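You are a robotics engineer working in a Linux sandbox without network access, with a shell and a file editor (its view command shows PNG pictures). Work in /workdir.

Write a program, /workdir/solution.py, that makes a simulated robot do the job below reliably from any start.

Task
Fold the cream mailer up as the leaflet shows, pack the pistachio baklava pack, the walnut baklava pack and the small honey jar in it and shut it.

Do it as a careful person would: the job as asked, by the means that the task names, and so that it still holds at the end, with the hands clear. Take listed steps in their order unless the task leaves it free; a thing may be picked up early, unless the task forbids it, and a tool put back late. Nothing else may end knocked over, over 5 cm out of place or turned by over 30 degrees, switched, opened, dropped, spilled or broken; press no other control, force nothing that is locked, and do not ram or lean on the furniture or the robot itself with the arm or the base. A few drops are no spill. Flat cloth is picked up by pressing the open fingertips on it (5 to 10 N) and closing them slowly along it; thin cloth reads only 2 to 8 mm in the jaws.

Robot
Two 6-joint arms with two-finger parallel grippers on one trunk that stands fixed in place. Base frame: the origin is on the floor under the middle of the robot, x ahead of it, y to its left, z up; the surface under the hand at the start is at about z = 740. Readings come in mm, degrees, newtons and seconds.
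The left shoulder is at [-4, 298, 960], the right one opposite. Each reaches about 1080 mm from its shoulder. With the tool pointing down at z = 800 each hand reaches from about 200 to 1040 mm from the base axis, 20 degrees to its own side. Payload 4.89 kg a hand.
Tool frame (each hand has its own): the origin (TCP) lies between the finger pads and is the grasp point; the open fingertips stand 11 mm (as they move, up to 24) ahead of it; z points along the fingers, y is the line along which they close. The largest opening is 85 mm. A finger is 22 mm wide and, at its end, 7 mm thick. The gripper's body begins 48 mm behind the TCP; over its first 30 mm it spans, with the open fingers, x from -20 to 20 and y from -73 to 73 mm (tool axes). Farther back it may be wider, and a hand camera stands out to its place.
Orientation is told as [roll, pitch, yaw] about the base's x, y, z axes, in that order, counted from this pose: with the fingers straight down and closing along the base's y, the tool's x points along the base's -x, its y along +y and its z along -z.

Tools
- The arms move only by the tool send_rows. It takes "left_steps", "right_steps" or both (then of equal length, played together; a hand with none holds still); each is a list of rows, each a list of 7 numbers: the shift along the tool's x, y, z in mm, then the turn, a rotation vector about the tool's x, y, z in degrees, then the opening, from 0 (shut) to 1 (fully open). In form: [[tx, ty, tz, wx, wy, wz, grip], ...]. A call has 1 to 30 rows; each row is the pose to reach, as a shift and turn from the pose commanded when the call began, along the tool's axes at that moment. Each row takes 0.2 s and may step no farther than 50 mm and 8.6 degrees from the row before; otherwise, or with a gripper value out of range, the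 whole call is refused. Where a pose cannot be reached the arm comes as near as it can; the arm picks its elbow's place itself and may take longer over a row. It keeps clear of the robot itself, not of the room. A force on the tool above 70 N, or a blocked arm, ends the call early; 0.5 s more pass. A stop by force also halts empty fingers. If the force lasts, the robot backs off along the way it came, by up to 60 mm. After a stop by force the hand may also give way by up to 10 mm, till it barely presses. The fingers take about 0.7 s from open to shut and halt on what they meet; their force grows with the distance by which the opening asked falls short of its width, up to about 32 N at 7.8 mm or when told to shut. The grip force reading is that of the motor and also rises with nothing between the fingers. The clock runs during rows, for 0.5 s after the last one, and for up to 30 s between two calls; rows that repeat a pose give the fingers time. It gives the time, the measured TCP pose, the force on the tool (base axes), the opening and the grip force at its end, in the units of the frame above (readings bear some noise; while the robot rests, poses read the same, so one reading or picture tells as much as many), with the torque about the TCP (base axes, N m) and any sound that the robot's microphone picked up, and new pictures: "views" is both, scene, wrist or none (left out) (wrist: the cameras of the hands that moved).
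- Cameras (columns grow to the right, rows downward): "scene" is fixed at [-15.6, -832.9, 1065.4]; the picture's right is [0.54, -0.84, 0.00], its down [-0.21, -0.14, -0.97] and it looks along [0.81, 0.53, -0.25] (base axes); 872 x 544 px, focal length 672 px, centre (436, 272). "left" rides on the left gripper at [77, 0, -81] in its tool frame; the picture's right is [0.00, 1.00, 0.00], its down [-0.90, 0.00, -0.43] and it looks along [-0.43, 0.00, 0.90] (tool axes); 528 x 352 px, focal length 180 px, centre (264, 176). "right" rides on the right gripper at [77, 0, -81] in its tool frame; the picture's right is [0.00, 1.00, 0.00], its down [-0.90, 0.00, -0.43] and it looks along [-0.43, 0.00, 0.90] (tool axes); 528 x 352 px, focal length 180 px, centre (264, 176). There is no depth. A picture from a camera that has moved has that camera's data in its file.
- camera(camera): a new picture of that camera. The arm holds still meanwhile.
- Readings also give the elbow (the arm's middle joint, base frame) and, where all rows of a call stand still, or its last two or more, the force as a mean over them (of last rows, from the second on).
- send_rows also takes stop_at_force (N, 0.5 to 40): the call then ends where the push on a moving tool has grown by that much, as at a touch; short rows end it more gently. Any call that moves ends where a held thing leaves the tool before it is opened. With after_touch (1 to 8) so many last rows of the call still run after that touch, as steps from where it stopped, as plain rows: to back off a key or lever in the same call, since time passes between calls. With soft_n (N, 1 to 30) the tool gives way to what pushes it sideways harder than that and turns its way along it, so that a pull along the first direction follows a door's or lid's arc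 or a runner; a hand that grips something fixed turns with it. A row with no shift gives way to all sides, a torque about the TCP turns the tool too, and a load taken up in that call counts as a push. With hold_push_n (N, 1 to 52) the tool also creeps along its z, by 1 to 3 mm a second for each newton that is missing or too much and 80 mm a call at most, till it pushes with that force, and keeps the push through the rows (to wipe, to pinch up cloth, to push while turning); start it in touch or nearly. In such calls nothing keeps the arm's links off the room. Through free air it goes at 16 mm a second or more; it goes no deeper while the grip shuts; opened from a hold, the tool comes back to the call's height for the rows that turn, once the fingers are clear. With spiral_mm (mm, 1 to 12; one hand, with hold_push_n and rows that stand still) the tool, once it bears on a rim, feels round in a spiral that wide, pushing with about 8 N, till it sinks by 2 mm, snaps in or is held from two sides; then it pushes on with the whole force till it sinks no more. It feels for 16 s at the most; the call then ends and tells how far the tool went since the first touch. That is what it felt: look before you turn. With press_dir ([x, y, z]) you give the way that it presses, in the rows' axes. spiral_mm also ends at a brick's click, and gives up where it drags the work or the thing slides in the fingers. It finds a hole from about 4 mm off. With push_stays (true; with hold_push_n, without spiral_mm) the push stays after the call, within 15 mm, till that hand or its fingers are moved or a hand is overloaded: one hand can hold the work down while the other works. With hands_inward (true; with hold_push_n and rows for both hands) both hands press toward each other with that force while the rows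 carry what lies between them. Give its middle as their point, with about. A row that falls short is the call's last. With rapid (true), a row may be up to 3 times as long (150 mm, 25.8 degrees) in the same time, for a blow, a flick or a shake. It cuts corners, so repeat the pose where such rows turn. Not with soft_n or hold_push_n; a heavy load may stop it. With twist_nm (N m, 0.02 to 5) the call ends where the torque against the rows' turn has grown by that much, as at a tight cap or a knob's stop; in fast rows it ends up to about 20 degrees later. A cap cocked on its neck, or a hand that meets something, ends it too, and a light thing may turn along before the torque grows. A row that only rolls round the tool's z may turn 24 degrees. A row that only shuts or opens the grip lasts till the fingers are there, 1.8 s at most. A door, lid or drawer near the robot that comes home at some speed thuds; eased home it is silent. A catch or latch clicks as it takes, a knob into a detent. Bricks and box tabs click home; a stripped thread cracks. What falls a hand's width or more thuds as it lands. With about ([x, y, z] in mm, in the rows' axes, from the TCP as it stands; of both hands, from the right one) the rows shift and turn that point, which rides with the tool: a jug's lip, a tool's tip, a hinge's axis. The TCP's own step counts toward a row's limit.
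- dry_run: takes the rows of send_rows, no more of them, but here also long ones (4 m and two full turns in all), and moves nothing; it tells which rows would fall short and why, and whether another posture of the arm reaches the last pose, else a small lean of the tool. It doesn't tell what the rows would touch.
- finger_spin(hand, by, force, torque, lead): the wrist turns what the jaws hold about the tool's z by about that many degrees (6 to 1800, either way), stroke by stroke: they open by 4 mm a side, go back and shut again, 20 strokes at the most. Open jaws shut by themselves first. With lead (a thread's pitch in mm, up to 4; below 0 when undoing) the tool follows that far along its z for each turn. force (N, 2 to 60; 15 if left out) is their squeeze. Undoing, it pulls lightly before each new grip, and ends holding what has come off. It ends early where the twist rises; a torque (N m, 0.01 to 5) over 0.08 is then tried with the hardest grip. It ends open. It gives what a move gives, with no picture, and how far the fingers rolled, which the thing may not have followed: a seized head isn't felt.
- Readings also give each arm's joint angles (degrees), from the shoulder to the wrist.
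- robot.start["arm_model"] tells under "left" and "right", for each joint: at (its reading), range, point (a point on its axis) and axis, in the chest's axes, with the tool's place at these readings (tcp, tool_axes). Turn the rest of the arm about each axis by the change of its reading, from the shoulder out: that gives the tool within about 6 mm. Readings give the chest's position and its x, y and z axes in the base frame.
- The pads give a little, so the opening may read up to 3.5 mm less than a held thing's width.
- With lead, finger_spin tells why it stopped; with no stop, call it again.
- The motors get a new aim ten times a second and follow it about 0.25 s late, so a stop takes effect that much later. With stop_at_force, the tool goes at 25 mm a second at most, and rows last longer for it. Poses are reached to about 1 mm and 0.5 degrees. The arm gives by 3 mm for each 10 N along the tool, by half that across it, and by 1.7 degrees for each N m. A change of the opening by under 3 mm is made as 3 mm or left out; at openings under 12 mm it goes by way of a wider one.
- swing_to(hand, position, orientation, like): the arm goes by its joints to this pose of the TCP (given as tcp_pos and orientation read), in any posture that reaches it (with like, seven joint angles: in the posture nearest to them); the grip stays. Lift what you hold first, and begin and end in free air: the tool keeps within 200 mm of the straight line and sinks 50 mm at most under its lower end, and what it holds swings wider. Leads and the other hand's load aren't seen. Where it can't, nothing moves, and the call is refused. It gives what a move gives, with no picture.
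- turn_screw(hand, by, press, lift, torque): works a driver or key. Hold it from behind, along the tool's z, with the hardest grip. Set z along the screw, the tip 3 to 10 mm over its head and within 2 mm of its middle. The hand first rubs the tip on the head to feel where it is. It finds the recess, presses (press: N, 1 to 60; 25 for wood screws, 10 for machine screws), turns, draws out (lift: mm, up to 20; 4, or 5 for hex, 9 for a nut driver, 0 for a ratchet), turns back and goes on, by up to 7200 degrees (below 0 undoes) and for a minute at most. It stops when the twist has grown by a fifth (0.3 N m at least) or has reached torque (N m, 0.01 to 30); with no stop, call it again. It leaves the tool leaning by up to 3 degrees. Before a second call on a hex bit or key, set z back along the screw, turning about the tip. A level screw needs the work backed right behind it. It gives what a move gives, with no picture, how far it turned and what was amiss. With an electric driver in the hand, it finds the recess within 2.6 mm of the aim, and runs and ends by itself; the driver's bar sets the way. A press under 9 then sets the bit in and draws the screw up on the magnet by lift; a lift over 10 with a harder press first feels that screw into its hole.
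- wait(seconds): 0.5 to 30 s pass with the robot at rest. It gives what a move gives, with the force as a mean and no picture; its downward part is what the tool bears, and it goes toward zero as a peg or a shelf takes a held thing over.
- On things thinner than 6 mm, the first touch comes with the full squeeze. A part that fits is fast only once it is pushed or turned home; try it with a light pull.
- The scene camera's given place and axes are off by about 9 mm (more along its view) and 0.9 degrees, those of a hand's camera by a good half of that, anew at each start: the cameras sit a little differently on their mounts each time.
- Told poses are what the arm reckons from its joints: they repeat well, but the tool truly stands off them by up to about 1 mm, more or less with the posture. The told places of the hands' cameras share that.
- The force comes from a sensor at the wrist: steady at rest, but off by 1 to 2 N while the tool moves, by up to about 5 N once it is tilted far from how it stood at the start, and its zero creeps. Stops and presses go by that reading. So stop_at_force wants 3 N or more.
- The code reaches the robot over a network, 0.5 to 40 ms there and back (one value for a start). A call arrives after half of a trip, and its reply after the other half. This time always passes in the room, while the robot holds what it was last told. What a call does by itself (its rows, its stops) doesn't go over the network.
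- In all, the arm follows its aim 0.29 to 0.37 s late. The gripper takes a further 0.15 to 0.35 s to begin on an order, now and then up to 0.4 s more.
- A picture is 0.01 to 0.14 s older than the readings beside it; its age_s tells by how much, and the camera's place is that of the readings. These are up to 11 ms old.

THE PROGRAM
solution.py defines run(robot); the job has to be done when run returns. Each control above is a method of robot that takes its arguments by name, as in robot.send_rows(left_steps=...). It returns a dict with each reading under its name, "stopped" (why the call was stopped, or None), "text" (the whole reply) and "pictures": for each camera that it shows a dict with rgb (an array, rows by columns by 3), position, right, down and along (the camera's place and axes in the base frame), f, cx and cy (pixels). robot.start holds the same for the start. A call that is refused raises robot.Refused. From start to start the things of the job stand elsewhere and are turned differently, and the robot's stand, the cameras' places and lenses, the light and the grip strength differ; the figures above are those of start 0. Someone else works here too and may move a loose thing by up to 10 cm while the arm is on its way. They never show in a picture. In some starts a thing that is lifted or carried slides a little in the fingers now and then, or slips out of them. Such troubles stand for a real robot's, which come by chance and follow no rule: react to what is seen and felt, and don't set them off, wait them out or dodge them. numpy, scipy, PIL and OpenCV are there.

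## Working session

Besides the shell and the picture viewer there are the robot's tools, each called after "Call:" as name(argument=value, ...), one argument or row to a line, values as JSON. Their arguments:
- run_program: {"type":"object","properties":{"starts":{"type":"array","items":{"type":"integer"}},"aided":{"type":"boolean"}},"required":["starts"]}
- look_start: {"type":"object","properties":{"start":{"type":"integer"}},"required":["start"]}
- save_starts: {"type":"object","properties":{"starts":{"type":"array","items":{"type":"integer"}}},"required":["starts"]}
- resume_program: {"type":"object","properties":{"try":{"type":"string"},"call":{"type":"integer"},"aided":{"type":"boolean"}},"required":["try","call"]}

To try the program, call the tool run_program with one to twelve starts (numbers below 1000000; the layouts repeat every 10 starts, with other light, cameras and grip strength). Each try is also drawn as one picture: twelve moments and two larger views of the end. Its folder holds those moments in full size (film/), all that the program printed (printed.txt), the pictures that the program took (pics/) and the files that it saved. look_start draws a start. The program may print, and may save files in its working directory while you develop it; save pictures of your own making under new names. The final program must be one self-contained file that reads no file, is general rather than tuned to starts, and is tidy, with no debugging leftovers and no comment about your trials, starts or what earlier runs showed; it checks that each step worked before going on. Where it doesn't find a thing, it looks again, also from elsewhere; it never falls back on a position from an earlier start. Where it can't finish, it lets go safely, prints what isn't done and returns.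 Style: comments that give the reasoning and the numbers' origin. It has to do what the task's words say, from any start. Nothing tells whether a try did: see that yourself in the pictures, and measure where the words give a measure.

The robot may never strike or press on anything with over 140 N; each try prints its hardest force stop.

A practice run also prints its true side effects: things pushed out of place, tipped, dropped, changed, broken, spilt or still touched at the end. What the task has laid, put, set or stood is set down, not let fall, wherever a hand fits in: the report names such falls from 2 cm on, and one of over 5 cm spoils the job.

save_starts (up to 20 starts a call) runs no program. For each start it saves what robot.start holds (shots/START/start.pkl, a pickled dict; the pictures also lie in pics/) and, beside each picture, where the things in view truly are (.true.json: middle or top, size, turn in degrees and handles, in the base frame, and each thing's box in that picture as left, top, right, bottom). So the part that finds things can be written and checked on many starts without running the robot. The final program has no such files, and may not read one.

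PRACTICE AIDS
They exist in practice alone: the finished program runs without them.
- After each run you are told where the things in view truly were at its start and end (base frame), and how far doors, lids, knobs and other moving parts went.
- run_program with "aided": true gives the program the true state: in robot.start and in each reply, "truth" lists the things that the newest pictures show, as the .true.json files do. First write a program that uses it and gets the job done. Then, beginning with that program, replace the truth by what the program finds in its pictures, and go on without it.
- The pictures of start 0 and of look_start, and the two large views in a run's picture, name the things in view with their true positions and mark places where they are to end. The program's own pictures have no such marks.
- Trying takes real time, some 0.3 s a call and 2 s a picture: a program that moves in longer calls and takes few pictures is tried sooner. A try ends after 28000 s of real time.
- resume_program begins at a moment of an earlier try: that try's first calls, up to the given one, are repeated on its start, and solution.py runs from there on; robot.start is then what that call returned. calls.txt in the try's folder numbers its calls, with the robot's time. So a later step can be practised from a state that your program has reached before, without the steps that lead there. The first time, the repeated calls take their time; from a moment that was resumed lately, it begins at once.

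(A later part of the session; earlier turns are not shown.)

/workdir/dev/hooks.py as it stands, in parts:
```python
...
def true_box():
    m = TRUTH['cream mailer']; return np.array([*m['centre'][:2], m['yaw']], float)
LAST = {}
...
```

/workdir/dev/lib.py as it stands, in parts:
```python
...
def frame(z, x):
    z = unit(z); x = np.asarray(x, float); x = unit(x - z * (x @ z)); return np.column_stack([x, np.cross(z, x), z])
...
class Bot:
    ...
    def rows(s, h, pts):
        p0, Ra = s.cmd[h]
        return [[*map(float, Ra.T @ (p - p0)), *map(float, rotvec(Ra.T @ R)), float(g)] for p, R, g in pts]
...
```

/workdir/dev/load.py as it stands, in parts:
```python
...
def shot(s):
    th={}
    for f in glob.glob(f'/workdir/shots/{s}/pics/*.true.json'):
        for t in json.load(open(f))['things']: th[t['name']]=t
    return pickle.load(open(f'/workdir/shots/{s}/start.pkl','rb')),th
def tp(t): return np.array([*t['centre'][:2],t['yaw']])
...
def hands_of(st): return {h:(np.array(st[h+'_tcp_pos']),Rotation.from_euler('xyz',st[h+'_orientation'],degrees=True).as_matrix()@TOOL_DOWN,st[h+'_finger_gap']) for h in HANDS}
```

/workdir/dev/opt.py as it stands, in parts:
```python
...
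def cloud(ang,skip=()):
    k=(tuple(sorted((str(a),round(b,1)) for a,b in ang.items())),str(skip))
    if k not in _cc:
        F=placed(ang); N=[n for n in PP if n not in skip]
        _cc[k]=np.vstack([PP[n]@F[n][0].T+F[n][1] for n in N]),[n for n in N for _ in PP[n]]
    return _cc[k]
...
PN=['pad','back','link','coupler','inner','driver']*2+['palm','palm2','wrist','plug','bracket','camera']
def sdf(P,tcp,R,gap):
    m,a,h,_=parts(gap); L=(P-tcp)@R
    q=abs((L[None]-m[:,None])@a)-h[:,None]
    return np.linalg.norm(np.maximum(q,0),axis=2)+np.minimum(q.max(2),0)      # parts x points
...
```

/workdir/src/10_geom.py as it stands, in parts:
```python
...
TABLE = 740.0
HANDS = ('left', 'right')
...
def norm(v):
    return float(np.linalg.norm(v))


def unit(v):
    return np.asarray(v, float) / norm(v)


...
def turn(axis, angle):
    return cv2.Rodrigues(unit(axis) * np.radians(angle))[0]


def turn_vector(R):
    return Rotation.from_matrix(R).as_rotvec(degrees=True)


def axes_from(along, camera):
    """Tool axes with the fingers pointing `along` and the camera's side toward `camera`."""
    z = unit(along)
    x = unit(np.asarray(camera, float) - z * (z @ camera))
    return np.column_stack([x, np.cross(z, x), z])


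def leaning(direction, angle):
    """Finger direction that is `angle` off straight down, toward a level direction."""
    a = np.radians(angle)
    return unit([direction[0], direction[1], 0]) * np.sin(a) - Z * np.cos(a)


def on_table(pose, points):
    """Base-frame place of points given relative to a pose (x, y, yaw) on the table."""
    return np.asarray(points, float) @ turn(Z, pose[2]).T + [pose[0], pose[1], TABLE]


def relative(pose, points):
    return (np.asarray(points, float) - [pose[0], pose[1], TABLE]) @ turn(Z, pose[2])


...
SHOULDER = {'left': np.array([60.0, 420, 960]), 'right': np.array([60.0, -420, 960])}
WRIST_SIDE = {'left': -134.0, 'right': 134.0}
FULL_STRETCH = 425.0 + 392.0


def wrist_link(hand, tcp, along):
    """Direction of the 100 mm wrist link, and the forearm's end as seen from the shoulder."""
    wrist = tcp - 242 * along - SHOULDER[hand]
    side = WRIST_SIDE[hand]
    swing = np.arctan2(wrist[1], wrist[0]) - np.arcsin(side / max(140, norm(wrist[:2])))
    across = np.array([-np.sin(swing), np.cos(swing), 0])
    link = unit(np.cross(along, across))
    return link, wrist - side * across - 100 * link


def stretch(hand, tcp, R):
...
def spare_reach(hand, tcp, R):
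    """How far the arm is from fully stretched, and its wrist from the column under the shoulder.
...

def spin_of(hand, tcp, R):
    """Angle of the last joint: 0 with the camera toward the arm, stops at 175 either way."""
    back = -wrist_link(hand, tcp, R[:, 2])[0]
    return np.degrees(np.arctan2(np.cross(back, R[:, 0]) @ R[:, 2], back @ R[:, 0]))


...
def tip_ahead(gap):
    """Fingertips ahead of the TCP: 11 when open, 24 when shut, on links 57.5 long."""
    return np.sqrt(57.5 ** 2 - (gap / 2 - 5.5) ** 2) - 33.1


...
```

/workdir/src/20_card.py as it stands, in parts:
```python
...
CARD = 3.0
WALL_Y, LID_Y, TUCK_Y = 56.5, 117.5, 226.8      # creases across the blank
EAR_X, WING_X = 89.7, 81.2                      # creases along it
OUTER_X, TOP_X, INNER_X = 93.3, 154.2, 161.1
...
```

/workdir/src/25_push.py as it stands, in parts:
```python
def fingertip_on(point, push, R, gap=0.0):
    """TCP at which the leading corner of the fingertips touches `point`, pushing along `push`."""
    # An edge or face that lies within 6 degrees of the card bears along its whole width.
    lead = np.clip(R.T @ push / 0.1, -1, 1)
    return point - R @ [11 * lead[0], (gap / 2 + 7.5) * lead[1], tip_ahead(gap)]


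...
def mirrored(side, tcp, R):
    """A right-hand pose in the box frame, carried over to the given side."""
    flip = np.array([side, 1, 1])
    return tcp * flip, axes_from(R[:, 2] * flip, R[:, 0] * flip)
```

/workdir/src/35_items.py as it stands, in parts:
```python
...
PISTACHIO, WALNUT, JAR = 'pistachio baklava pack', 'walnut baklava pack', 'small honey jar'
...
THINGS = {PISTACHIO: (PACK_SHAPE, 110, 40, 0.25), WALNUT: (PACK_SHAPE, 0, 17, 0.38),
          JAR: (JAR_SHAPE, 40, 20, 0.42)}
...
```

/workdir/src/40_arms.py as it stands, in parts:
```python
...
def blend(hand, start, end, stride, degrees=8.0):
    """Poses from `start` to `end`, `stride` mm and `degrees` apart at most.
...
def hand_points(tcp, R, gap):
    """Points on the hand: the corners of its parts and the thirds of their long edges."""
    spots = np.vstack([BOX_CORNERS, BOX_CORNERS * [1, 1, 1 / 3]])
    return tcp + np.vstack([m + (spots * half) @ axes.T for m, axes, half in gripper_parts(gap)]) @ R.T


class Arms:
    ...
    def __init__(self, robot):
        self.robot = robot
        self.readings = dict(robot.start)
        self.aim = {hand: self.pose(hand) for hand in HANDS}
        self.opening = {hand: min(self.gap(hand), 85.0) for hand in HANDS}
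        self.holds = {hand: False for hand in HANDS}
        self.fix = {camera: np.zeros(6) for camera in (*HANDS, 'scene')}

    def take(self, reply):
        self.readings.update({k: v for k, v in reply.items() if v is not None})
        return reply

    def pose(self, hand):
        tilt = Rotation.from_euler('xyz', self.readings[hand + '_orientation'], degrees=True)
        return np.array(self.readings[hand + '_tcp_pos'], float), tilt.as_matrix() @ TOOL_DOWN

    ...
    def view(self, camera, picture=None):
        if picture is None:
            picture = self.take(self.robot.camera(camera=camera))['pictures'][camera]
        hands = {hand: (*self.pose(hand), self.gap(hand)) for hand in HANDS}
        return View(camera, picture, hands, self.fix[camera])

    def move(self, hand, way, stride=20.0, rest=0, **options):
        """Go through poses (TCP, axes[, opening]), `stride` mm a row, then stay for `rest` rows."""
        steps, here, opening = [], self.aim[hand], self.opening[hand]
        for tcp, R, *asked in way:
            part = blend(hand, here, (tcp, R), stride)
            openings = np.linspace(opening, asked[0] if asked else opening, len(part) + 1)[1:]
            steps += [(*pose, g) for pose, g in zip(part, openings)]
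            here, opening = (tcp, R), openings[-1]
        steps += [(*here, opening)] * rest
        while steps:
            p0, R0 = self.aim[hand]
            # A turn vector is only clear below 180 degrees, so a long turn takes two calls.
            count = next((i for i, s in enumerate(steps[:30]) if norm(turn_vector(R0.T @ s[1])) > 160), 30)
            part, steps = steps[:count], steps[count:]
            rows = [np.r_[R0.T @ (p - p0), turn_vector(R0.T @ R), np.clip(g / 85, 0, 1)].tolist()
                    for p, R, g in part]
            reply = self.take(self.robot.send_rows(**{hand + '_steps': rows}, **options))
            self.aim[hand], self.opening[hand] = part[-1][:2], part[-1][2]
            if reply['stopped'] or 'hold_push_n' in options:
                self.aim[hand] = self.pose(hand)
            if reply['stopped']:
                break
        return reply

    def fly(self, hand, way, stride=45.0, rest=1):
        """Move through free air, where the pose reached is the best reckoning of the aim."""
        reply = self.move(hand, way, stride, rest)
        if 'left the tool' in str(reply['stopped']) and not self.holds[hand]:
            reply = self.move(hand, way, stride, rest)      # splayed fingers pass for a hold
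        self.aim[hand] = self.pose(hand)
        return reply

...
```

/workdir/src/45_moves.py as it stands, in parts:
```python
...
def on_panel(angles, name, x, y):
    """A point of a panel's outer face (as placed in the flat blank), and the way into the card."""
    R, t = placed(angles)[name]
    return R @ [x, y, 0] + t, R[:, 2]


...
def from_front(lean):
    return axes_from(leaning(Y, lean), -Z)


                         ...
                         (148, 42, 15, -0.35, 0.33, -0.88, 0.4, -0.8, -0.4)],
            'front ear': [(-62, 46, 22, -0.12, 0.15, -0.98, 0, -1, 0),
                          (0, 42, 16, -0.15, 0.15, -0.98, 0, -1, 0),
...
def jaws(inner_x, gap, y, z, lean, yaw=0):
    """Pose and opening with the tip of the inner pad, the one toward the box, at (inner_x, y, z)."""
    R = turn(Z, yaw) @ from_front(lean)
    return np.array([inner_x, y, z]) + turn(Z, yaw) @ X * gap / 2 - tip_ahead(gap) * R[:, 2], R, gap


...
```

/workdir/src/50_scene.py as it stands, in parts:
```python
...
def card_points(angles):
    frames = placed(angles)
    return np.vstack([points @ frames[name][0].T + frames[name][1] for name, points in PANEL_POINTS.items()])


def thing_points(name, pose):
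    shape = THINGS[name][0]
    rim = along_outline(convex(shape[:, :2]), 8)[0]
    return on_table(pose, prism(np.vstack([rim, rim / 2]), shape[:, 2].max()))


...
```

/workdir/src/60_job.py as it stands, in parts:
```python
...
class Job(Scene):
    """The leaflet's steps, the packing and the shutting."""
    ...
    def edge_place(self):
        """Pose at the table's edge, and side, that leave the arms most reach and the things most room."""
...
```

View /workdir/runs/031_start8/film.png

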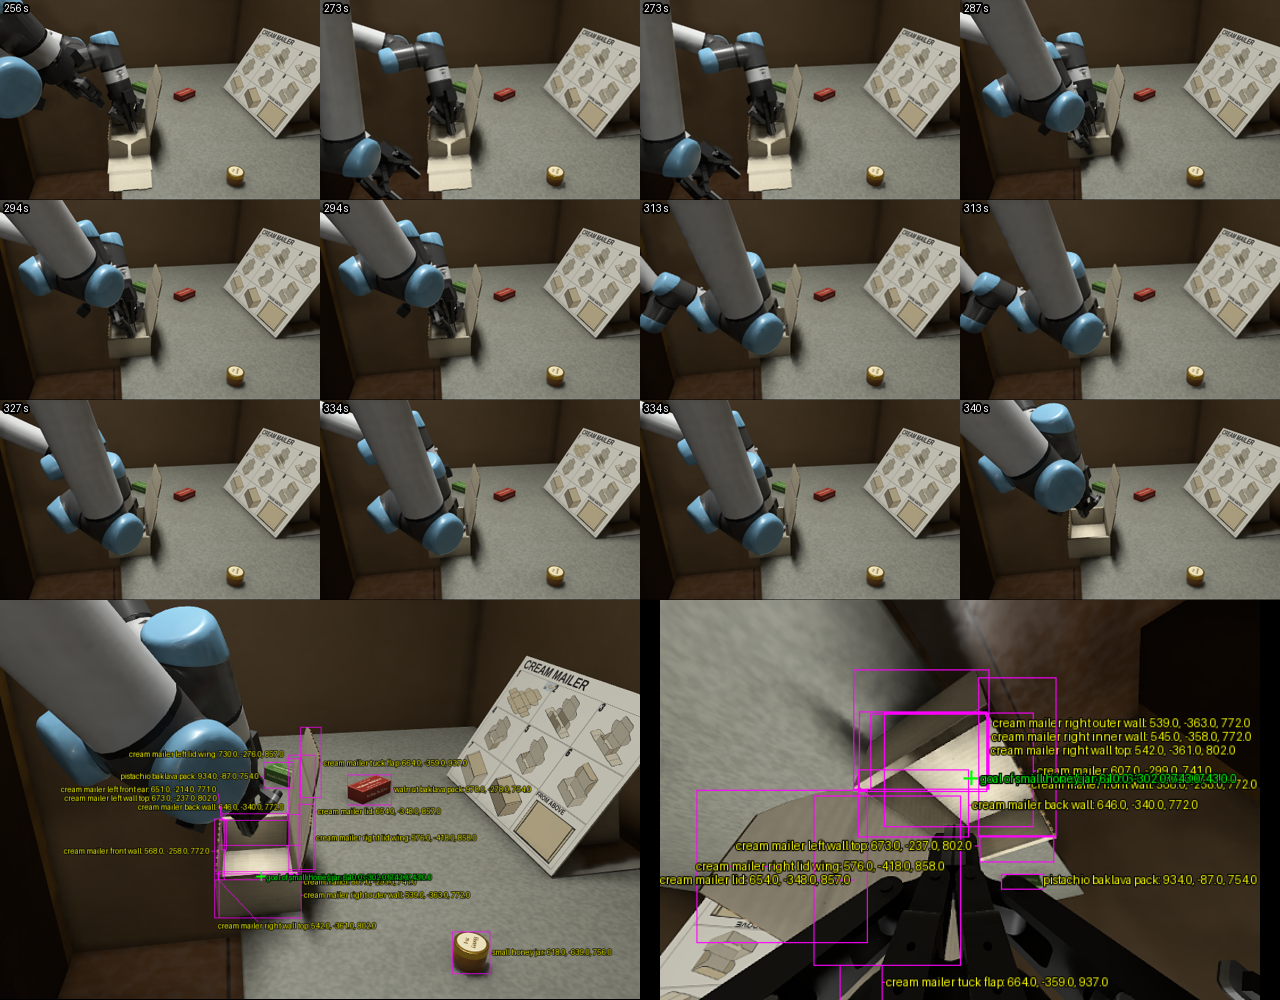

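```bash
cd /workdir; ls runs/031_start8 runs/031_start8/pics runs/031_start8/film; cat runs/031_start8/marks.txt | cut -c1-200; tail -5 runs/031_start8/calls.txt; ls start0 start0/pics pics | head -30
```

```text
runs/031_start8:
calls.txt
film
film.png
keep.pkl
marks.txt
pics
printed.txt
solution.py

runs/031_start8/film:
00_256s.png
01_273s.png
02_273s.png
03_287s.png
04_294s.png
05_294s.png
06_313s.png
07_313s.png
08_327s.png
09_334s.png
10_334s.png
11_340s.png

runs/031_start8/pics:
183_scene.json
183_scene.png
187_scene.json
187_scene.png
190_right.json
190_right.png
197_left.json
197_left.png
203_scene.json
203_scene.png
207_scene.json
207_scene.png
211_left.json
211_left.png
j.roll_side(1); j.see_box(1); j.release(-1)|300.8|{'box': [607.0, -300.0, -136.0], 'angles': {'back': 87.9, 'lid': -9.9, ('wing', 1): 8.0, ('back ear', 1): 90, ('back ear', -1): 83.7, 'front': 89.3, (
j.hold(1, FLOOR_HOLD, 32); j.see_box(-1); j.roll_side(-1); j.release(1); j.see_box(-1)|340.4|{'box': [607.0, -299.0, -136.0], 'angles': {'back': 89.1, 'lid': -9.9, ('wing', 1): 7.9, ('back ear', 1): 9
166 334.8 s send_rows
167 337.0 s send_rows
168 339.3 s send_rows
169 339.4 s camera
170 340.4 s wait
pics:

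start0:
pics

start0/pics:
000_left.json
000_left.png
000_right.json
000_right.png
000_scene.json
000_scene.png
```

```bash
cd /workdir && cat dev/load.py dev/t11.py; python3 -c "
import json,glob
for s in range(10):
    T={}
    for f in glob.glob(f'shots/{s}/pics/*.true.json'):
        d=json.load(open(f))
        for t in (d if isinstance(d,list) else d['things']): T[t['name']]=t
    print(s,[(n[:9],[round(v) for v in t['centre'][:2]],round(t.get('yaw',0))) for n,t in T.items() if 'centre' in t and ('mailer ' not in n)])
"
```

```text
import glob,pickle,json,sys,time
exec(''.join(open(f).read() for f in sorted(glob.glob('/workdir/src/*.py'))))
np.set_printoptions(precision=1,suppress=True,linewidth=170)
def shot(s):
    th={}
    for f in glob.glob(f'/workdir/shots/{s}/pics/*.true.json'):
        for t in json.load(open(f))['things']: th[t['name']]=t
    return pickle.load(open(f'/workdir/shots/{s}/start.pkl','rb')),th
def tp(t): return np.array([*t['centre'][:2],t['yaw']])
def dp(a,b): d=np.array(a,float)-b; d[2]=wrap(d[2]); return d
def hands_of(st): return {h:(np.array(st[h+'_tcp_pos']),Rotation.from_euler('xyz',st[h+'_orientation'],degrees=True).as_matrix()@TOOL_DOWN,st[h+'_finger_gap']) for h in HANDS}
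exec(open('/workdir/dev/load.py').read())
rng=np.random.default_rng(0)
def best(pose,hand):
    out=[]
    for flip in (0,180):
        for t in range(0,41,5):
            R=turn(Z,pose[2]-90+flip)@from_front(t); tcp=on_table(pose,[0,0,12])-20*R[:,2]
            out.append((round(min(spare_reach(hand,tcp,R),spare_reach(hand,tcp+90*Z,R))),t))
    ok=[o for o in out if o[0]>8]
    return min(ok,key=lambda o:o[1])[::-1] if ok else ('x',max(out)[0])
for s in range(10):
    st,th=shot(s); line=''
    for n in THINGS:
        if n not in th: line+=' | ?'; continue
        p=tp(th[n]); line+=' | %s'%p.round()
        if n!=JAR:
            line+=' L%s R%s'%(best(p,'left'),best(p,'right'))
            bad=0
            for k in range(40):
                a=rng.uniform(0,6.28); q=p+[100*np.cos(a),100*np.sin(a),rng.uniform(-30,30)]; bad+=best(q,'left')[0]=='x' and best(q,'right')[0]=='x'
            line+=' bad %d'%(bad*2.5)
    print(s,line.replace("'",''), [ (k,np.round(v['centre']).tolist(),v.get('size')) for k,v in th.items() if 'mailer' not in k and k not in THINGS][:0])
print({k:(v.get('centre'),v.get('size')) for k,v in th.items() if 'mailer' not in k})
0 [('cream mai', [703, -388], -131), ('pistachio', [865, -105], -60), ('walnut ba', [1039, -184], -22), ('small hon', [434, -520], 113)]
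1 [('cream mai', [747, -359], -119), ('pistachio', [940, -162], 164), ('walnut ba', [988, -287], -177), ('small hon', [407, -549], 0)]
2 [('cream mai', [796, 337], -107), ('pistachio', [742, 548], -100), ('walnut ba', [858, 596], 177), ('small hon', [963, -67], 180)]
3 [('cream mai', [660, -375], -128), ('pistachio', [987, -53], 8), ('walnut ba', [1085, -209], 170), ('small hon', [465, -541], -106)]
4 [('cream mai', [747, -294], -159), ('pistachio', [946, -121], 64), ('walnut ba', [1064, -195], 4), ('small hon', [574, -590], 45)]
5 [('cream mai', [705, -354], -163), ('pistachio', [904, -58], 48), ('walnut ba', [941, -171], 137), ('small hon', [526, -590], -117)]
6 [('cream mai', [781, 328], -118), ('pistachio', [862, 684], 170), ('walnut ba', [806, 579], 102), ('small hon', [786, -65], 94)]
7 [('cream mai', [787, 249], -83), ('pistachio', [735, 582], -75), ('walnut ba', [901, 619], -10), ('small hon', [741, -57], -45)]
8 [('cream mai', [699, -322], -126), ('pistachio', [934, -87], -95), ('walnut ba', [978, -278], -11), ('small hon', [618, -639], -164)]
9 [('cream mai', [746, 281], -82), ('pistachio', [931, 489], 4), ('walnut ba', [735, 563], 151), ('small hon', [735, 10], -177)]
```

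```bash
cd /workdir && python3 - <<'EOF'
import re
s=open('src/10_geom.py').read()
s=s.replace('''    return link, wrist - side * across - 100 * link

''','''    return link, wrist - side * across - 100 * link

''')
s=s.replace('''def spin_of(hand, tcp, R):''','''def arm_points(hand, tcp, R):
    """Points on the middle line of the wrist's links and the forearm, with the elbow up."""
    link, end = wrist_link(hand, tcp, R[:, 2])
    span = min(norm(end), FULL_STRETCH)
    toward = (425 ** 2 - 392 ** 2 + span ** 2) / (2 * span)
    up = unit(Z - unit(end) * unit(end)[2])
    elbow = unit(end) * toward + up * np.sqrt(max(425 ** 2 - toward ** 2, 0))
    wrist = tcp - 242 * R[:, 2]
    joints = [wrist - 15 * R[:, 2], wrist - 100 * link, SHOULDER[hand] + end, SHOULDER[hand] + elbow]
    return np.vstack([np.linspace(a, b, n) for a, b, n in zip(joints, joints[1:], (4, 5, 12))])


def spin_of(hand, tcp, R):''')
s=s.replace('''FULL_STRETCH = 425.0 + 392.0
''','''FULL_STRETCH = 425.0 + 392.0
ARM_RADIUS = 60.0       # with the joints' caps
''')
open('src/10_geom.py','w').write(s)
EOF
cat > dev/t12.py <<'EOF'
exec(open('/workdir/dev/load.py').read())
st,th=shot(0)
for h,(p,R,g) in hands_of(st).items(): print(h,arm_points(h,p,R)[-1],st[h+'_elbow'])
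ANG={'back':90,'front':90,'lid':-10,**{(n,s):90 for n in ('outer','top','inner','front ear','back ear') for s in (1,-1)}}
class R0: start={**st}
for s in range(10):
    st,th=shot(s); R0.start=st; j=Job(R0); j.box=tp(th['cream mailer']); j.things={n:tp(th[n]) for n in THINGS}
    views=[j.arms.view(c,p) for c,p in st['pictures'].items()]
    j.edge=np.array([585,-277,-135.]) if j.box[1]<0 else np.array([660,270,-90.])
    j.box=j.edge_place()[0]; card=on_table(j.box,card_points(ANG)); line=str(j.box)
    for n in THINGS:
        if n==JAR: continue
        line+='\n   %s %s '%(n[:4],relative(j.box,on_table(j.things[n],[0,0,0]))[:2].round())
        for h in HANDS:
          for flip in (0,180):
            for t in (0,10,20,28,35):
                R=turn(Z,j.things[n][2]-90+flip)@from_front(t); tcp=on_table(j.things[n],[0,0,12])-20*R[:,2]
                sp=spare_reach(h,tcp,R)
                if sp>0: line+=' %s%d:%d/%d'%(h[0],t,sp,cKDTree(card).query(arm_points(h,tcp,R))[0].min()-ARM_RADIUS)
    print(s,line)
EOF
python3 dev/t12.py
```

```text
left [ 193.8  350.  1357.3] [189.9, 344.0, 1357.1]
right [ -55.5 -339.5 1361. ] [-52.1, -333.0, 1361.2]
0 [ 611.1 -296.1 -135. ]
   pist [-315.   44.]  l10:1/185 l20:38/206 l28:63/216 l35:82/219 r0:58/24 r10:64/37 r20:68/55 r28:69/68 r35:69/75 r0:58/24 r10:49/20 r20:39/20 r28:29/19 r35:19/11
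   waln [-382.  223.]  r28:5/-54 r35:19/-45
1 [ 584.  -323.3 -135. ]
   pist [-366.  138.]  r0:4/4 r0:4/4 r10:43/13 r20:77/-1 r28:99/-13 r35:114/-28
   waln [-311.  260.]  r10:29/24 r20:70/18 r28:97/0 r35:117/-21
2 [692. 137. -90.]
   pist [-411.   50.]  l0:230/234 l10:212/267 l20:190/298 l28:172/323 l35:154/343 l0:230/234 l10:246/200 l20:258/162 l28:265/130 l35:268/99
   waln [-459.  166.]  l0:105/255 l10:59/263 l20:11/276 l0:105/255 l10:150/250 l20:190/251 l28:217/256 l35:237/263
3 [ 610.3 -297.  -135. ]
   pist [-439.   94.]  r20:7/1 r28:34/-1 r35:53/-15
   waln [-398.  273.] 
4 [ 595.3 -312.  -135. ]
   pist [-383.  113.]  r10:18/3 r20:47/1 r28:68/-3 r35:83/-11
   waln [-414.  249.]  r28:4/-50 r35:23/-50
5 [ 622.1 -285.2 -135. ]
   pist [-360.   39.]  r0:3/21 r10:45/7 r20:82/-27 r28:108/-58 r35:127/-57 r0:3/21
   waln [-306.  145.]  r0:6/5 r0:6/5 r10:29/1 r20:49/-12 r28:62/-13 r35:70/-9
6 [692. 148. -90.]
   pist [-536.  170.]  l0:78/318 l10:35/321 l0:78/318 l10:118/319 l20:155/324 l28:181/330 l35:199/338
   waln [-431.  114.]  l0:160/233 l10:159/195 l20:156/156 l28:152/124 l35:148/96 l0:160/233 l10:159/269 l20:155/304 l28:150/329 l35:144/351
7 [692. 209. -90.]
   pist [-373.   43.]  l0:230/203 l10:229/237 l20:226/268 l28:222/292 l35:216/312 l0:230/203 l10:228/167 l20:223/127 l28:218/93 l35:212/62
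   waln [-410.  209.]  l0:58/214 l10:100/207 l20:138/206 l28:165/209 l35:184/216 l0:58/214 l10:14/226
8 [ 585.6 -321.7 -135. ]
   pist [-412.   80.]  r10:6/5 r20:23/1 r28:35/-2 r35:43/-4
   waln [-308.  247.]  r10:35/24 r20:73/10 r28:99/-13 r35:117/-34
9 [692. 271. -90.]
   pist [-218.  239.]  l0:48/86 l10:94/63 l20:135/36 l28:163/23 l35:183/24 l0:48/86 l10:0/117
   waln [-292.   43.]  l0:234/147 l10:197/123 l20:160/103 l28:129/88 l35:102/75 l0:234/147 l10:269/172 l20:301/198 l28:315/213 l35:296/217<string>:26: RuntimeWarning: invalid value encountered in divide
```

```bash
cd /workdir
python3 - <<'EOF'
s=open('src/40_arms.py').read()
a=s.index("    def move(self, hand"); b=s.index("    def fly(self")
s=s[:a]+'''    def steps(self, hand, way, stride):
        """Rows (TCP, axes, opening) through poses (TCP, axes[, opening]), `stride` mm apart."""
        steps, here, opening = [], self.aim[hand], self.opening[hand]
        for tcp, R, *asked in way:
            part = blend(hand, here, (tcp, R), stride)
            openings = np.linspace(opening, asked[0] if asked else opening, len(part) + 1)[1:]
            steps += [(*pose, g) for pose, g in zip(part, openings)]
            here, opening = (tcp, R), openings[-1]
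        return steps

    def play(self, steps, **options):
        """Send equally many rows for one hand or both, in as few calls as there may be."""
        done, total = 0, len(next(iter(steps.values())))
        while done < total:
            # A turn vector is only clear below 180 degrees, so a long turn takes two calls.
            end = next((i for i in range(done, total) if i - done == 30 or any(
                norm(turn_vector(self.aim[hand][1].T @ steps[hand][i][1])) > 160 for hand in steps)), total)
            for hand in steps:
                p0, R0 = self.aim[hand]
                options[hand + '_steps'] = [
                    np.r_[R0.T @ (p - p0), turn_vector(R0.T @ R), np.clip(g / 85, 0, 1)].tolist()
                    for p, R, g in steps[hand][done:end]]
            reply = self.take(self.robot.send_rows(**options))
            for hand in steps:
                *aim, self.opening[hand] = steps[hand][end - 1]
                self.aim[hand] = self.pose(hand) if reply['stopped'] or 'hold_push_n' in options else tuple(aim)
            done = total if reply['stopped'] else end
        return reply

    def move(self, hand, way, stride=20.0, rest=0, **options):
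        """Go through poses, then stay for `rest` rows."""
        steps = self.steps(hand, way, stride)
        last = steps[-1] if steps else (*self.aim[hand], self.opening[hand])
        return self.play({hand: steps + [last] * rest}, **options)

'''+s[b:]
s=s.replace("        self.holds = {hand: False for hand in HANDS}\n","        self.load = {hand: None for hand in HANDS}      # points of what it carries, in tool axes\n")
s=s.replace("and not self.holds[hand]:","and self.load[hand] is None:")
open('src/40_arms.py','w').write(s)

s=open('src/45_moves.py').read()
s=s.replace("return axes_from(leaning(Y, lean), -Z)","return axes_from(leaning(Y, lean), -Y)")
s+='''
WALL_GRIP = jaws(77, 26, -8, 44, 20)


# ---------------------------------------------------------------- packing and shutting, as hand poses

UPRIGHT = {'back': 90, 'front': 90, 'lid': -10,
           **{(name, s): 90 for name in ('front ear', 'back ear', 'outer', 'top', 'inner') for s in (1, -1)}}
WIDTH = {PISTACHIO: 44, WALNUT: 44, JAR: 42}
# The knuckles fit between the side walls only near the middle. So each pack is set down there
# and pushed aside, which leaves the jar a place and the wings 6 mm: (x set down, x pushed to).
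PACK_PLACES = {PISTACHIO: (-18, -52), WALNUT: (18, -7)}
JAR_X = 44


def holding(name, yaw, tilt):
    """Hand pose in a thing's own frame. The grip is high, so that the links stay above the walls."""
    R, slant = turn(Z, yaw) @ from_front(tilt), np.sin(np.radians(tilt))
    tips = turn(Z, yaw) @ [0, 7 * slant, 19 if name == JAR else 13]
    return tips - tip_ahead(WIDTH[name]) * R[:, 2], R


def nudging(x):
    """Fingers a little apart, flat against the side of a pack whose middle is at x."""
    R = axes_from(leaning(Y, 8), X)
    return np.array([x + 22 + 11, -1, 15]) - tip_ahead(14) * R[:, 2], R, 14


def backstop(point, push, along, camera):
    """Shut fingertips 1 mm off a wall, to keep the light box from sliding when pushed."""
    R = axes_from(along, camera)
    return fingertip_on(np.array(point) - push, push, R), R


SIDE_STOP = backstop([OUTER_X + CARD / 2, 0, 22], -X, (-0.55, 0.25, -0.8), -Y)
BACK_STOP = backstop([15, WALL_Y + CARD / 2, 50], -Y, (-0.45, -0.08, -0.89), (0.3, 1, 0))

WING_HAND = axes_from((-0.7, 0.25, -0.67), -Y)


def round_wing(wing, lid):
    """The same corner of the fingertips stays on one spot of the wing, 64 mm up the lid."""
    spot = on_panel({'back': 90, 'lid': lid, ('wing', 1): wing}, ('wing', 1), WING_X + 36, LID_Y + 64)[0]
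    return fingertip_on(spot, -X - Y, WING_HAND), WING_HAND


# (wing, lid): the wings' roots pass between the side walls once the lid is at 22 degrees.
WING_PATH = [(-28, -16), (0, -6), (25, 3), (50, 10), (75, 12), (95, 12), (95, 30), (94, 50)]


def on_tuck(lid, tuck, lean):
    """The end of the fingertips rolls on the tuck without slipping, and so steers it and the lid."""
    R = from_front(lean)
    spot, into = on_panel({'back': 90, 'lid': lid, 'tuck': tuck}, 'tuck', 0, TUCK_Y + 35)
    outward = np.cross(X, -into)
    corner = 11 * np.clip(R[:, 0] @ into / 0.1, -1, 1)
    return spot + corner * outward - R @ [corner, 0, tip_ahead(30)], R, 30


# (lid, tuck, lean): the tuck's tip clears the front wall while the lid is short of 59 degrees.
TUCK_PATH = [(28, 0, 15), (46, 0, 15), (48, 30, 25), (49, 60, 30), (50, 95, 30), (54, 123, 30), (66, 112, 30)]


def on_lid(lid):
    R = from_front(20)
    return fingertip_on(*on_panel({'back': 90, 'lid': lid}, 'lid', 0, TUCK_Y - 14), R, 30) + R[:, 1] * 0, R, 30


def finely(path, step):
    """A table of angles with rows put in, so that none changes by more than `step` at a time."""
    path = np.array(path, float)
    return np.vstack([path[:1]] + [np.linspace(a, b, int(np.ceil(abs(b - a).max() / step)) + 1)[1:]
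                                   for a, b in zip(path, path[1:])])
'''
open('src/45_moves.py','w').write(s)
EOF
cat > dev/t13.py <<'EOF'
exec(open('/workdir/dev/opt.py').read())
def show(tag,ang,pose,gap=0,contact=(),extra=None,other=None):
    P,names=cloud(ang)
    if extra is not None: P=np.vstack([P,extra]); names=names+['thing']*len(extra)
    keep=np.ones(len(P),bool)
    for c in contact: keep&=np.linalg.norm(P-c,axis=1)>30
    d=sdf(P[keep],pose[0],pose[1],gap)-1.5; N=[n for n,k in zip(names,keep) if k]
    best={}
    for i in range(len(d)):
        j=d[i].argmin(); k=(PN[i],N[j]); best[k]=min(best.get(k,99),d[i,j])
    allmin=sdf(P,pose[0],pose[1],gap).min()-1.5
    print(tag,'min %.1f |'%allmin,' '.join('%s/%s %.0f'%(a,b,v) for (a,b),v in sorted(best.items(),key=lambda t:t[1])[:3]), '' if other is None else 'other %.0f'%sdf(hand_points(*other),pose[0],pose[1],gap).min())
def T(name,x,y,yaw=90): return thing_points(name,np.array([x,y,yaw]))-[0,0,TABLE-3]
def at(name,x,y,yaw,tilt):
    t,R=holding(name,yaw,tilt); return t+[x,y,3],R
if __name__=='__main__':
    for tilt in (0,10,20,28,35):
        show('pack1 tilt %d'%tilt,UPRIGHT,at(PISTACHIO,-18,1,0,tilt),52); show('pack2 tilt %d'%tilt,UPRIGHT,at(WALNUT,18,1,0,tilt),52,extra=T(PISTACHIO,-52,0))
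    for y in (-6,-10,-14):
        for yaw in (90,70,50):
            for tilt in (0,10,20): show('jar y %d yaw %d tilt %d'%(y,yaw,tilt),UPRIGHT,at(JAR,44,y,yaw,tilt),49,extra=T(WALNUT,-7,0))
    for x in (-12,-52,25,-7): show('nudge %d'%x,UPRIGHT,nudging(x),14)
    show('grip',UPRIGHT,WALL_GRIP,26); show('side stop',UPRIGHT,SIDE_STOP,0,[SIDE_STOP[0]+24*SIDE_STOP[1][:,2]],other=(*mirrored(-1,*nudging(-52)[:2]),14))
    for w,l in WING_PATH:
        p=round_wing(w,l); show('wing %d %d'%(w,l),{**UPRIGHT,'lid':max(l,-10),('wing',1):max(w,0)},p,0,[p[0]+24*p[1][:,2]])
    W={**UPRIGHT,('wing',1):90,('wing',-1):90}
    for l,t,a in TUCK_PATH:
        p=on_tuck(l,t,a); show('tuck %d %d'%(l,t),{**W,'lid':l,'tuck':t},p,30,[p[0]+23*p[1][:,2]+X*s for s in (-19,19)],other=(*BACK_STOP,0)); print('    ',p[0])
    for l in (35,50): show('backstop',{**W,'lid':l},BACK_STOP,0,[BACK_STOP[0]+24*BACK_STOP[1][:,2]])
    for l in (60,90): print(on_lid(l))
EOF
python3 dev/t13.py
```

```text
pack1 tilt 0 min 8.8 | link/('top', -1) 9 plug/lid 10 coupler/('top', -1) 10 
pack2 tilt 0 min 7.0 | back/thing 7 link/('top', 1) 9 plug/lid 10 
pack1 tilt 10 min 8.6 | link/('top', -1) 9 coupler/('inner', -1) 10 pad/floor 13 
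pack2 tilt 10 min 7.0 | back/thing 7 link/('top', 1) 9 coupler/('inner', 1) 10 
pack1 tilt 20 min 8.6 | coupler/('top', -1) 9 link/('inner', -1) 9 pad/floor 11 
pack2 tilt 20 min 7.0 | back/thing 7 coupler/('top', 1) 9 link/('inner', 1) 9 
pack1 tilt 28 min 7.4 | coupler/('top', -1) 7 link/('inner', -1) 9 pad/floor 9 
pack2 tilt 28 min 7.0 | back/thing 7 coupler/('top', 1) 7 link/('inner', 1) 9 
pack1 tilt 35 min 3.7 | inner/front 4 coupler/('top', -1) 6 pad/floor 8 
pack2 tilt 35 min 3.7 | inner/front 4 coupler/('top', 1) 6 back/thing 7 
jar y -6 yaw 90 tilt 0 min 3.4 | coupler/lid 3 link/front 3 link/lid 6 
jar y -6 yaw 90 tilt 10 min 0.6 | link/front 1 coupler/lid 3 link/lid 5 
jar y -6 yaw 90 tilt 20 min -2.7 | link/front -3 coupler/('wing', 1) 2 coupler/front 2 
jar y -6 yaw 70 tilt 0 min 2.8 | link/front 3 coupler/lid 4 link/lid 5 
jar y -6 yaw 70 tilt 10 min -0.1 | link/front -0 link/('top', 1) 5 inner/('top', 1) 5 
jar y -6 yaw 70 tilt 20 min -3.3 | link/front -3 link/('inner', 1) -2 inner/('top', 1) -1 
jar y -6 yaw 50 tilt 0 min -1.6 | pad/thing -2 back/thing -1 link/('top', 1) 3 
jar y -6 yaw 50 tilt 10 min -1.6 | pad/thing -2 link/('inner', 1) -1 inner/('inner', 1) -1 
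jar y -6 yaw 50 tilt 20 min -5.0 | link/('inner', 1) -5 inner/('top', 1) -5 link/front -4 
jar y -10 yaw 90 tilt 0 min 2.0 | link/front 2 back/front 7 coupler/lid 7 
jar y -10 yaw 90 tilt 10 min -0.6 | link/front -1 coupler/lid 7 back/front 7 
jar y -10 yaw 90 tilt 20 min -3.8 | link/front -4 coupler/front 3 coupler/('wing', 1) 5 
jar y -10 yaw 70 tilt 0 min 1.5 | link/front 1 inner/front 4 back/front 6 
jar y -10 yaw 70 tilt 10 min -1.2 | link/front -1 inner/front 2 back/front 4 
jar y -10 yaw 70 tilt 20 min -4.2 | link/front -4 link/('inner', 1) -2 inner/('top', 1) -1 
jar y -10 yaw 50 tilt 0 min -2.4 | back/thing -2 pad/thing 1 link/front 3 
jar y -10 yaw 50 tilt 10 min -2.1 | back/thing -2 link/('inner', 1) -1 inner/('inner', 1) -1 
jar y -10 yaw 50 tilt 20 min -5.0 | link/('inner', 1) -5 inner/('inner', 1) -5 link/front -4 
jar y -14 yaw 90 tilt 0 min 0.6 | link/front 1 back/front 3 inner/front 4 
jar y -14 yaw 90 tilt 10 min -1.6 | link/front -2 back/front 3 inner/front 3 
jar y -14 yaw 90 tilt 20 min -4.2 | link/front -4 back/front 3 inner/front 3 
jar y -14 yaw 70 tilt 0 min 0.2 | link/front 0 inner/front 2 back/front 2 
jar y -14 yaw 70 tilt 10 min -2.5 | link/front -2 inner/front -2 back/front 0 
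jar y -14 yaw 70 tilt 20 min -5.5 | link/front -6 inner/front -3 link/('inner', 1) -2 
jar y -14 yaw 50 tilt 0 min -1.6 | pad/thing -2 back/thing -1 link/front 1 
jar y -14 yaw 50 tilt 10 min -2.6 | link/front -3 inner/front -2 pad/thing -2 
jar y -14 yaw 50 tilt 20 min -6.3 | link/front -6 inner/front -5 link/('inner', 1) -5 
nudge -12 min 4.0 | coupler/front 4 link/front 9 pad/floor 10 
nudge -52 min 4.0 | coupler/front 4 link/front 9 pad/floor 10 
nudge 25 min 4.0 | coupler/front 4 inner/('top', 1) 8 link/front 9 
nudge -7 min 4.0 | coupler/front 4 link/front 9 pad/floor 10 
grip min 7.9 | pad/('top', 1) 8 back/('top', 1) 14 inner/('inner', 1) 16 
side stop min 0.4 | back/('outer', 1) 8 link/('top', 1) 11 coupler/('top', 1) 12 other 27
wing -28 -16 min 2.8 | inner/('wing', 1) 3 link/('wing', 1) 8 pad/('wing', 1) 10 
wing 0 -6 min -5.2 | back/('wing', 1) 9 pad/('wing', 1) 14 link/('wing', 1) 21 
wing 25 3 min 0.8 | pad/('wing', 1) 3 back/('wing', 1) 3 link/('wing', 1) 11 
wing 50 10 min 0.9 | back/('wing', 1) 9 pad/('wing', 1) 10 inner/('wing', 1) 16 
wing 75 12 min 1.0 | back/('wing', 1) 10 pad/('wing', 1) 15 inner/('wing', 1) 22 
wing 95 12 min 1.0 | back/('wing', 1) 9 pad/('wing', 1) 15 link/lid 22 
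wing 95 30 min 0.3 | back/('wing', 1) 10 pad/('wing', 1) 15 link/lid 16 
wing 94 50 min 0.4 | back/('wing', 1) 12 link/('wing', 1) 14 pad/('wing', 1) 15 
tuck 28 0 min 1.0 | back/tuck 16 pad/tuck 21 link/tuck 34 other 43
     [  0.  -10.6 226. ]
tuck 46 0 min 1.0 | back/tuck 17 pad/tuck 22 link/tuck 35 other 69
     [  0.  -49.7 197.1]
tuck 48 30 min 0.9 | back/tuck 18 pad/tuck 22 link/tuck 38 other 83
     [  0.  -69.4 172.7]
tuck 49 60 min 0.4 | back/tuck 17 pad/tuck 19 link/tuck 41 other 85
     [  0.  -72.3 146.6]
tuck 50 95 min 1.5 | pad/tuck 17 back/tuck 17 link/tuck 33 other 83
     [  0.  -63.6 128.9]
tuck 54 123 min 1.9 | pad/tuck 13 back/tuck 13 link/tuck 20 other 80
     [  0.  -56.  117.8]
tuck 66 112 min 1.9 | pad/lid 12 back/tuck 13 back/lid 14 other 94
     [  0. -67.  98.]
backstop min 1.4 | back/lid 6 link/lid 8 inner/lid 9 
backstop min 1.4 | back/lid 6 pad/lid 11 link/lid 12 
(array([  0. , -23. , 137.4]), array([[ 0. , -1. ,  0. ],
       [-0.9,  0. ,  0.3],
       [-0.3, -0. , -0.9]]), 30)
(array([  0. , -36.5,  89.9]), array([[ 0. , -1. ,  0. ],
       [-0.9,  0. ,  0.3],
       [-0.3, -0. , -0.9]]), 30)
```

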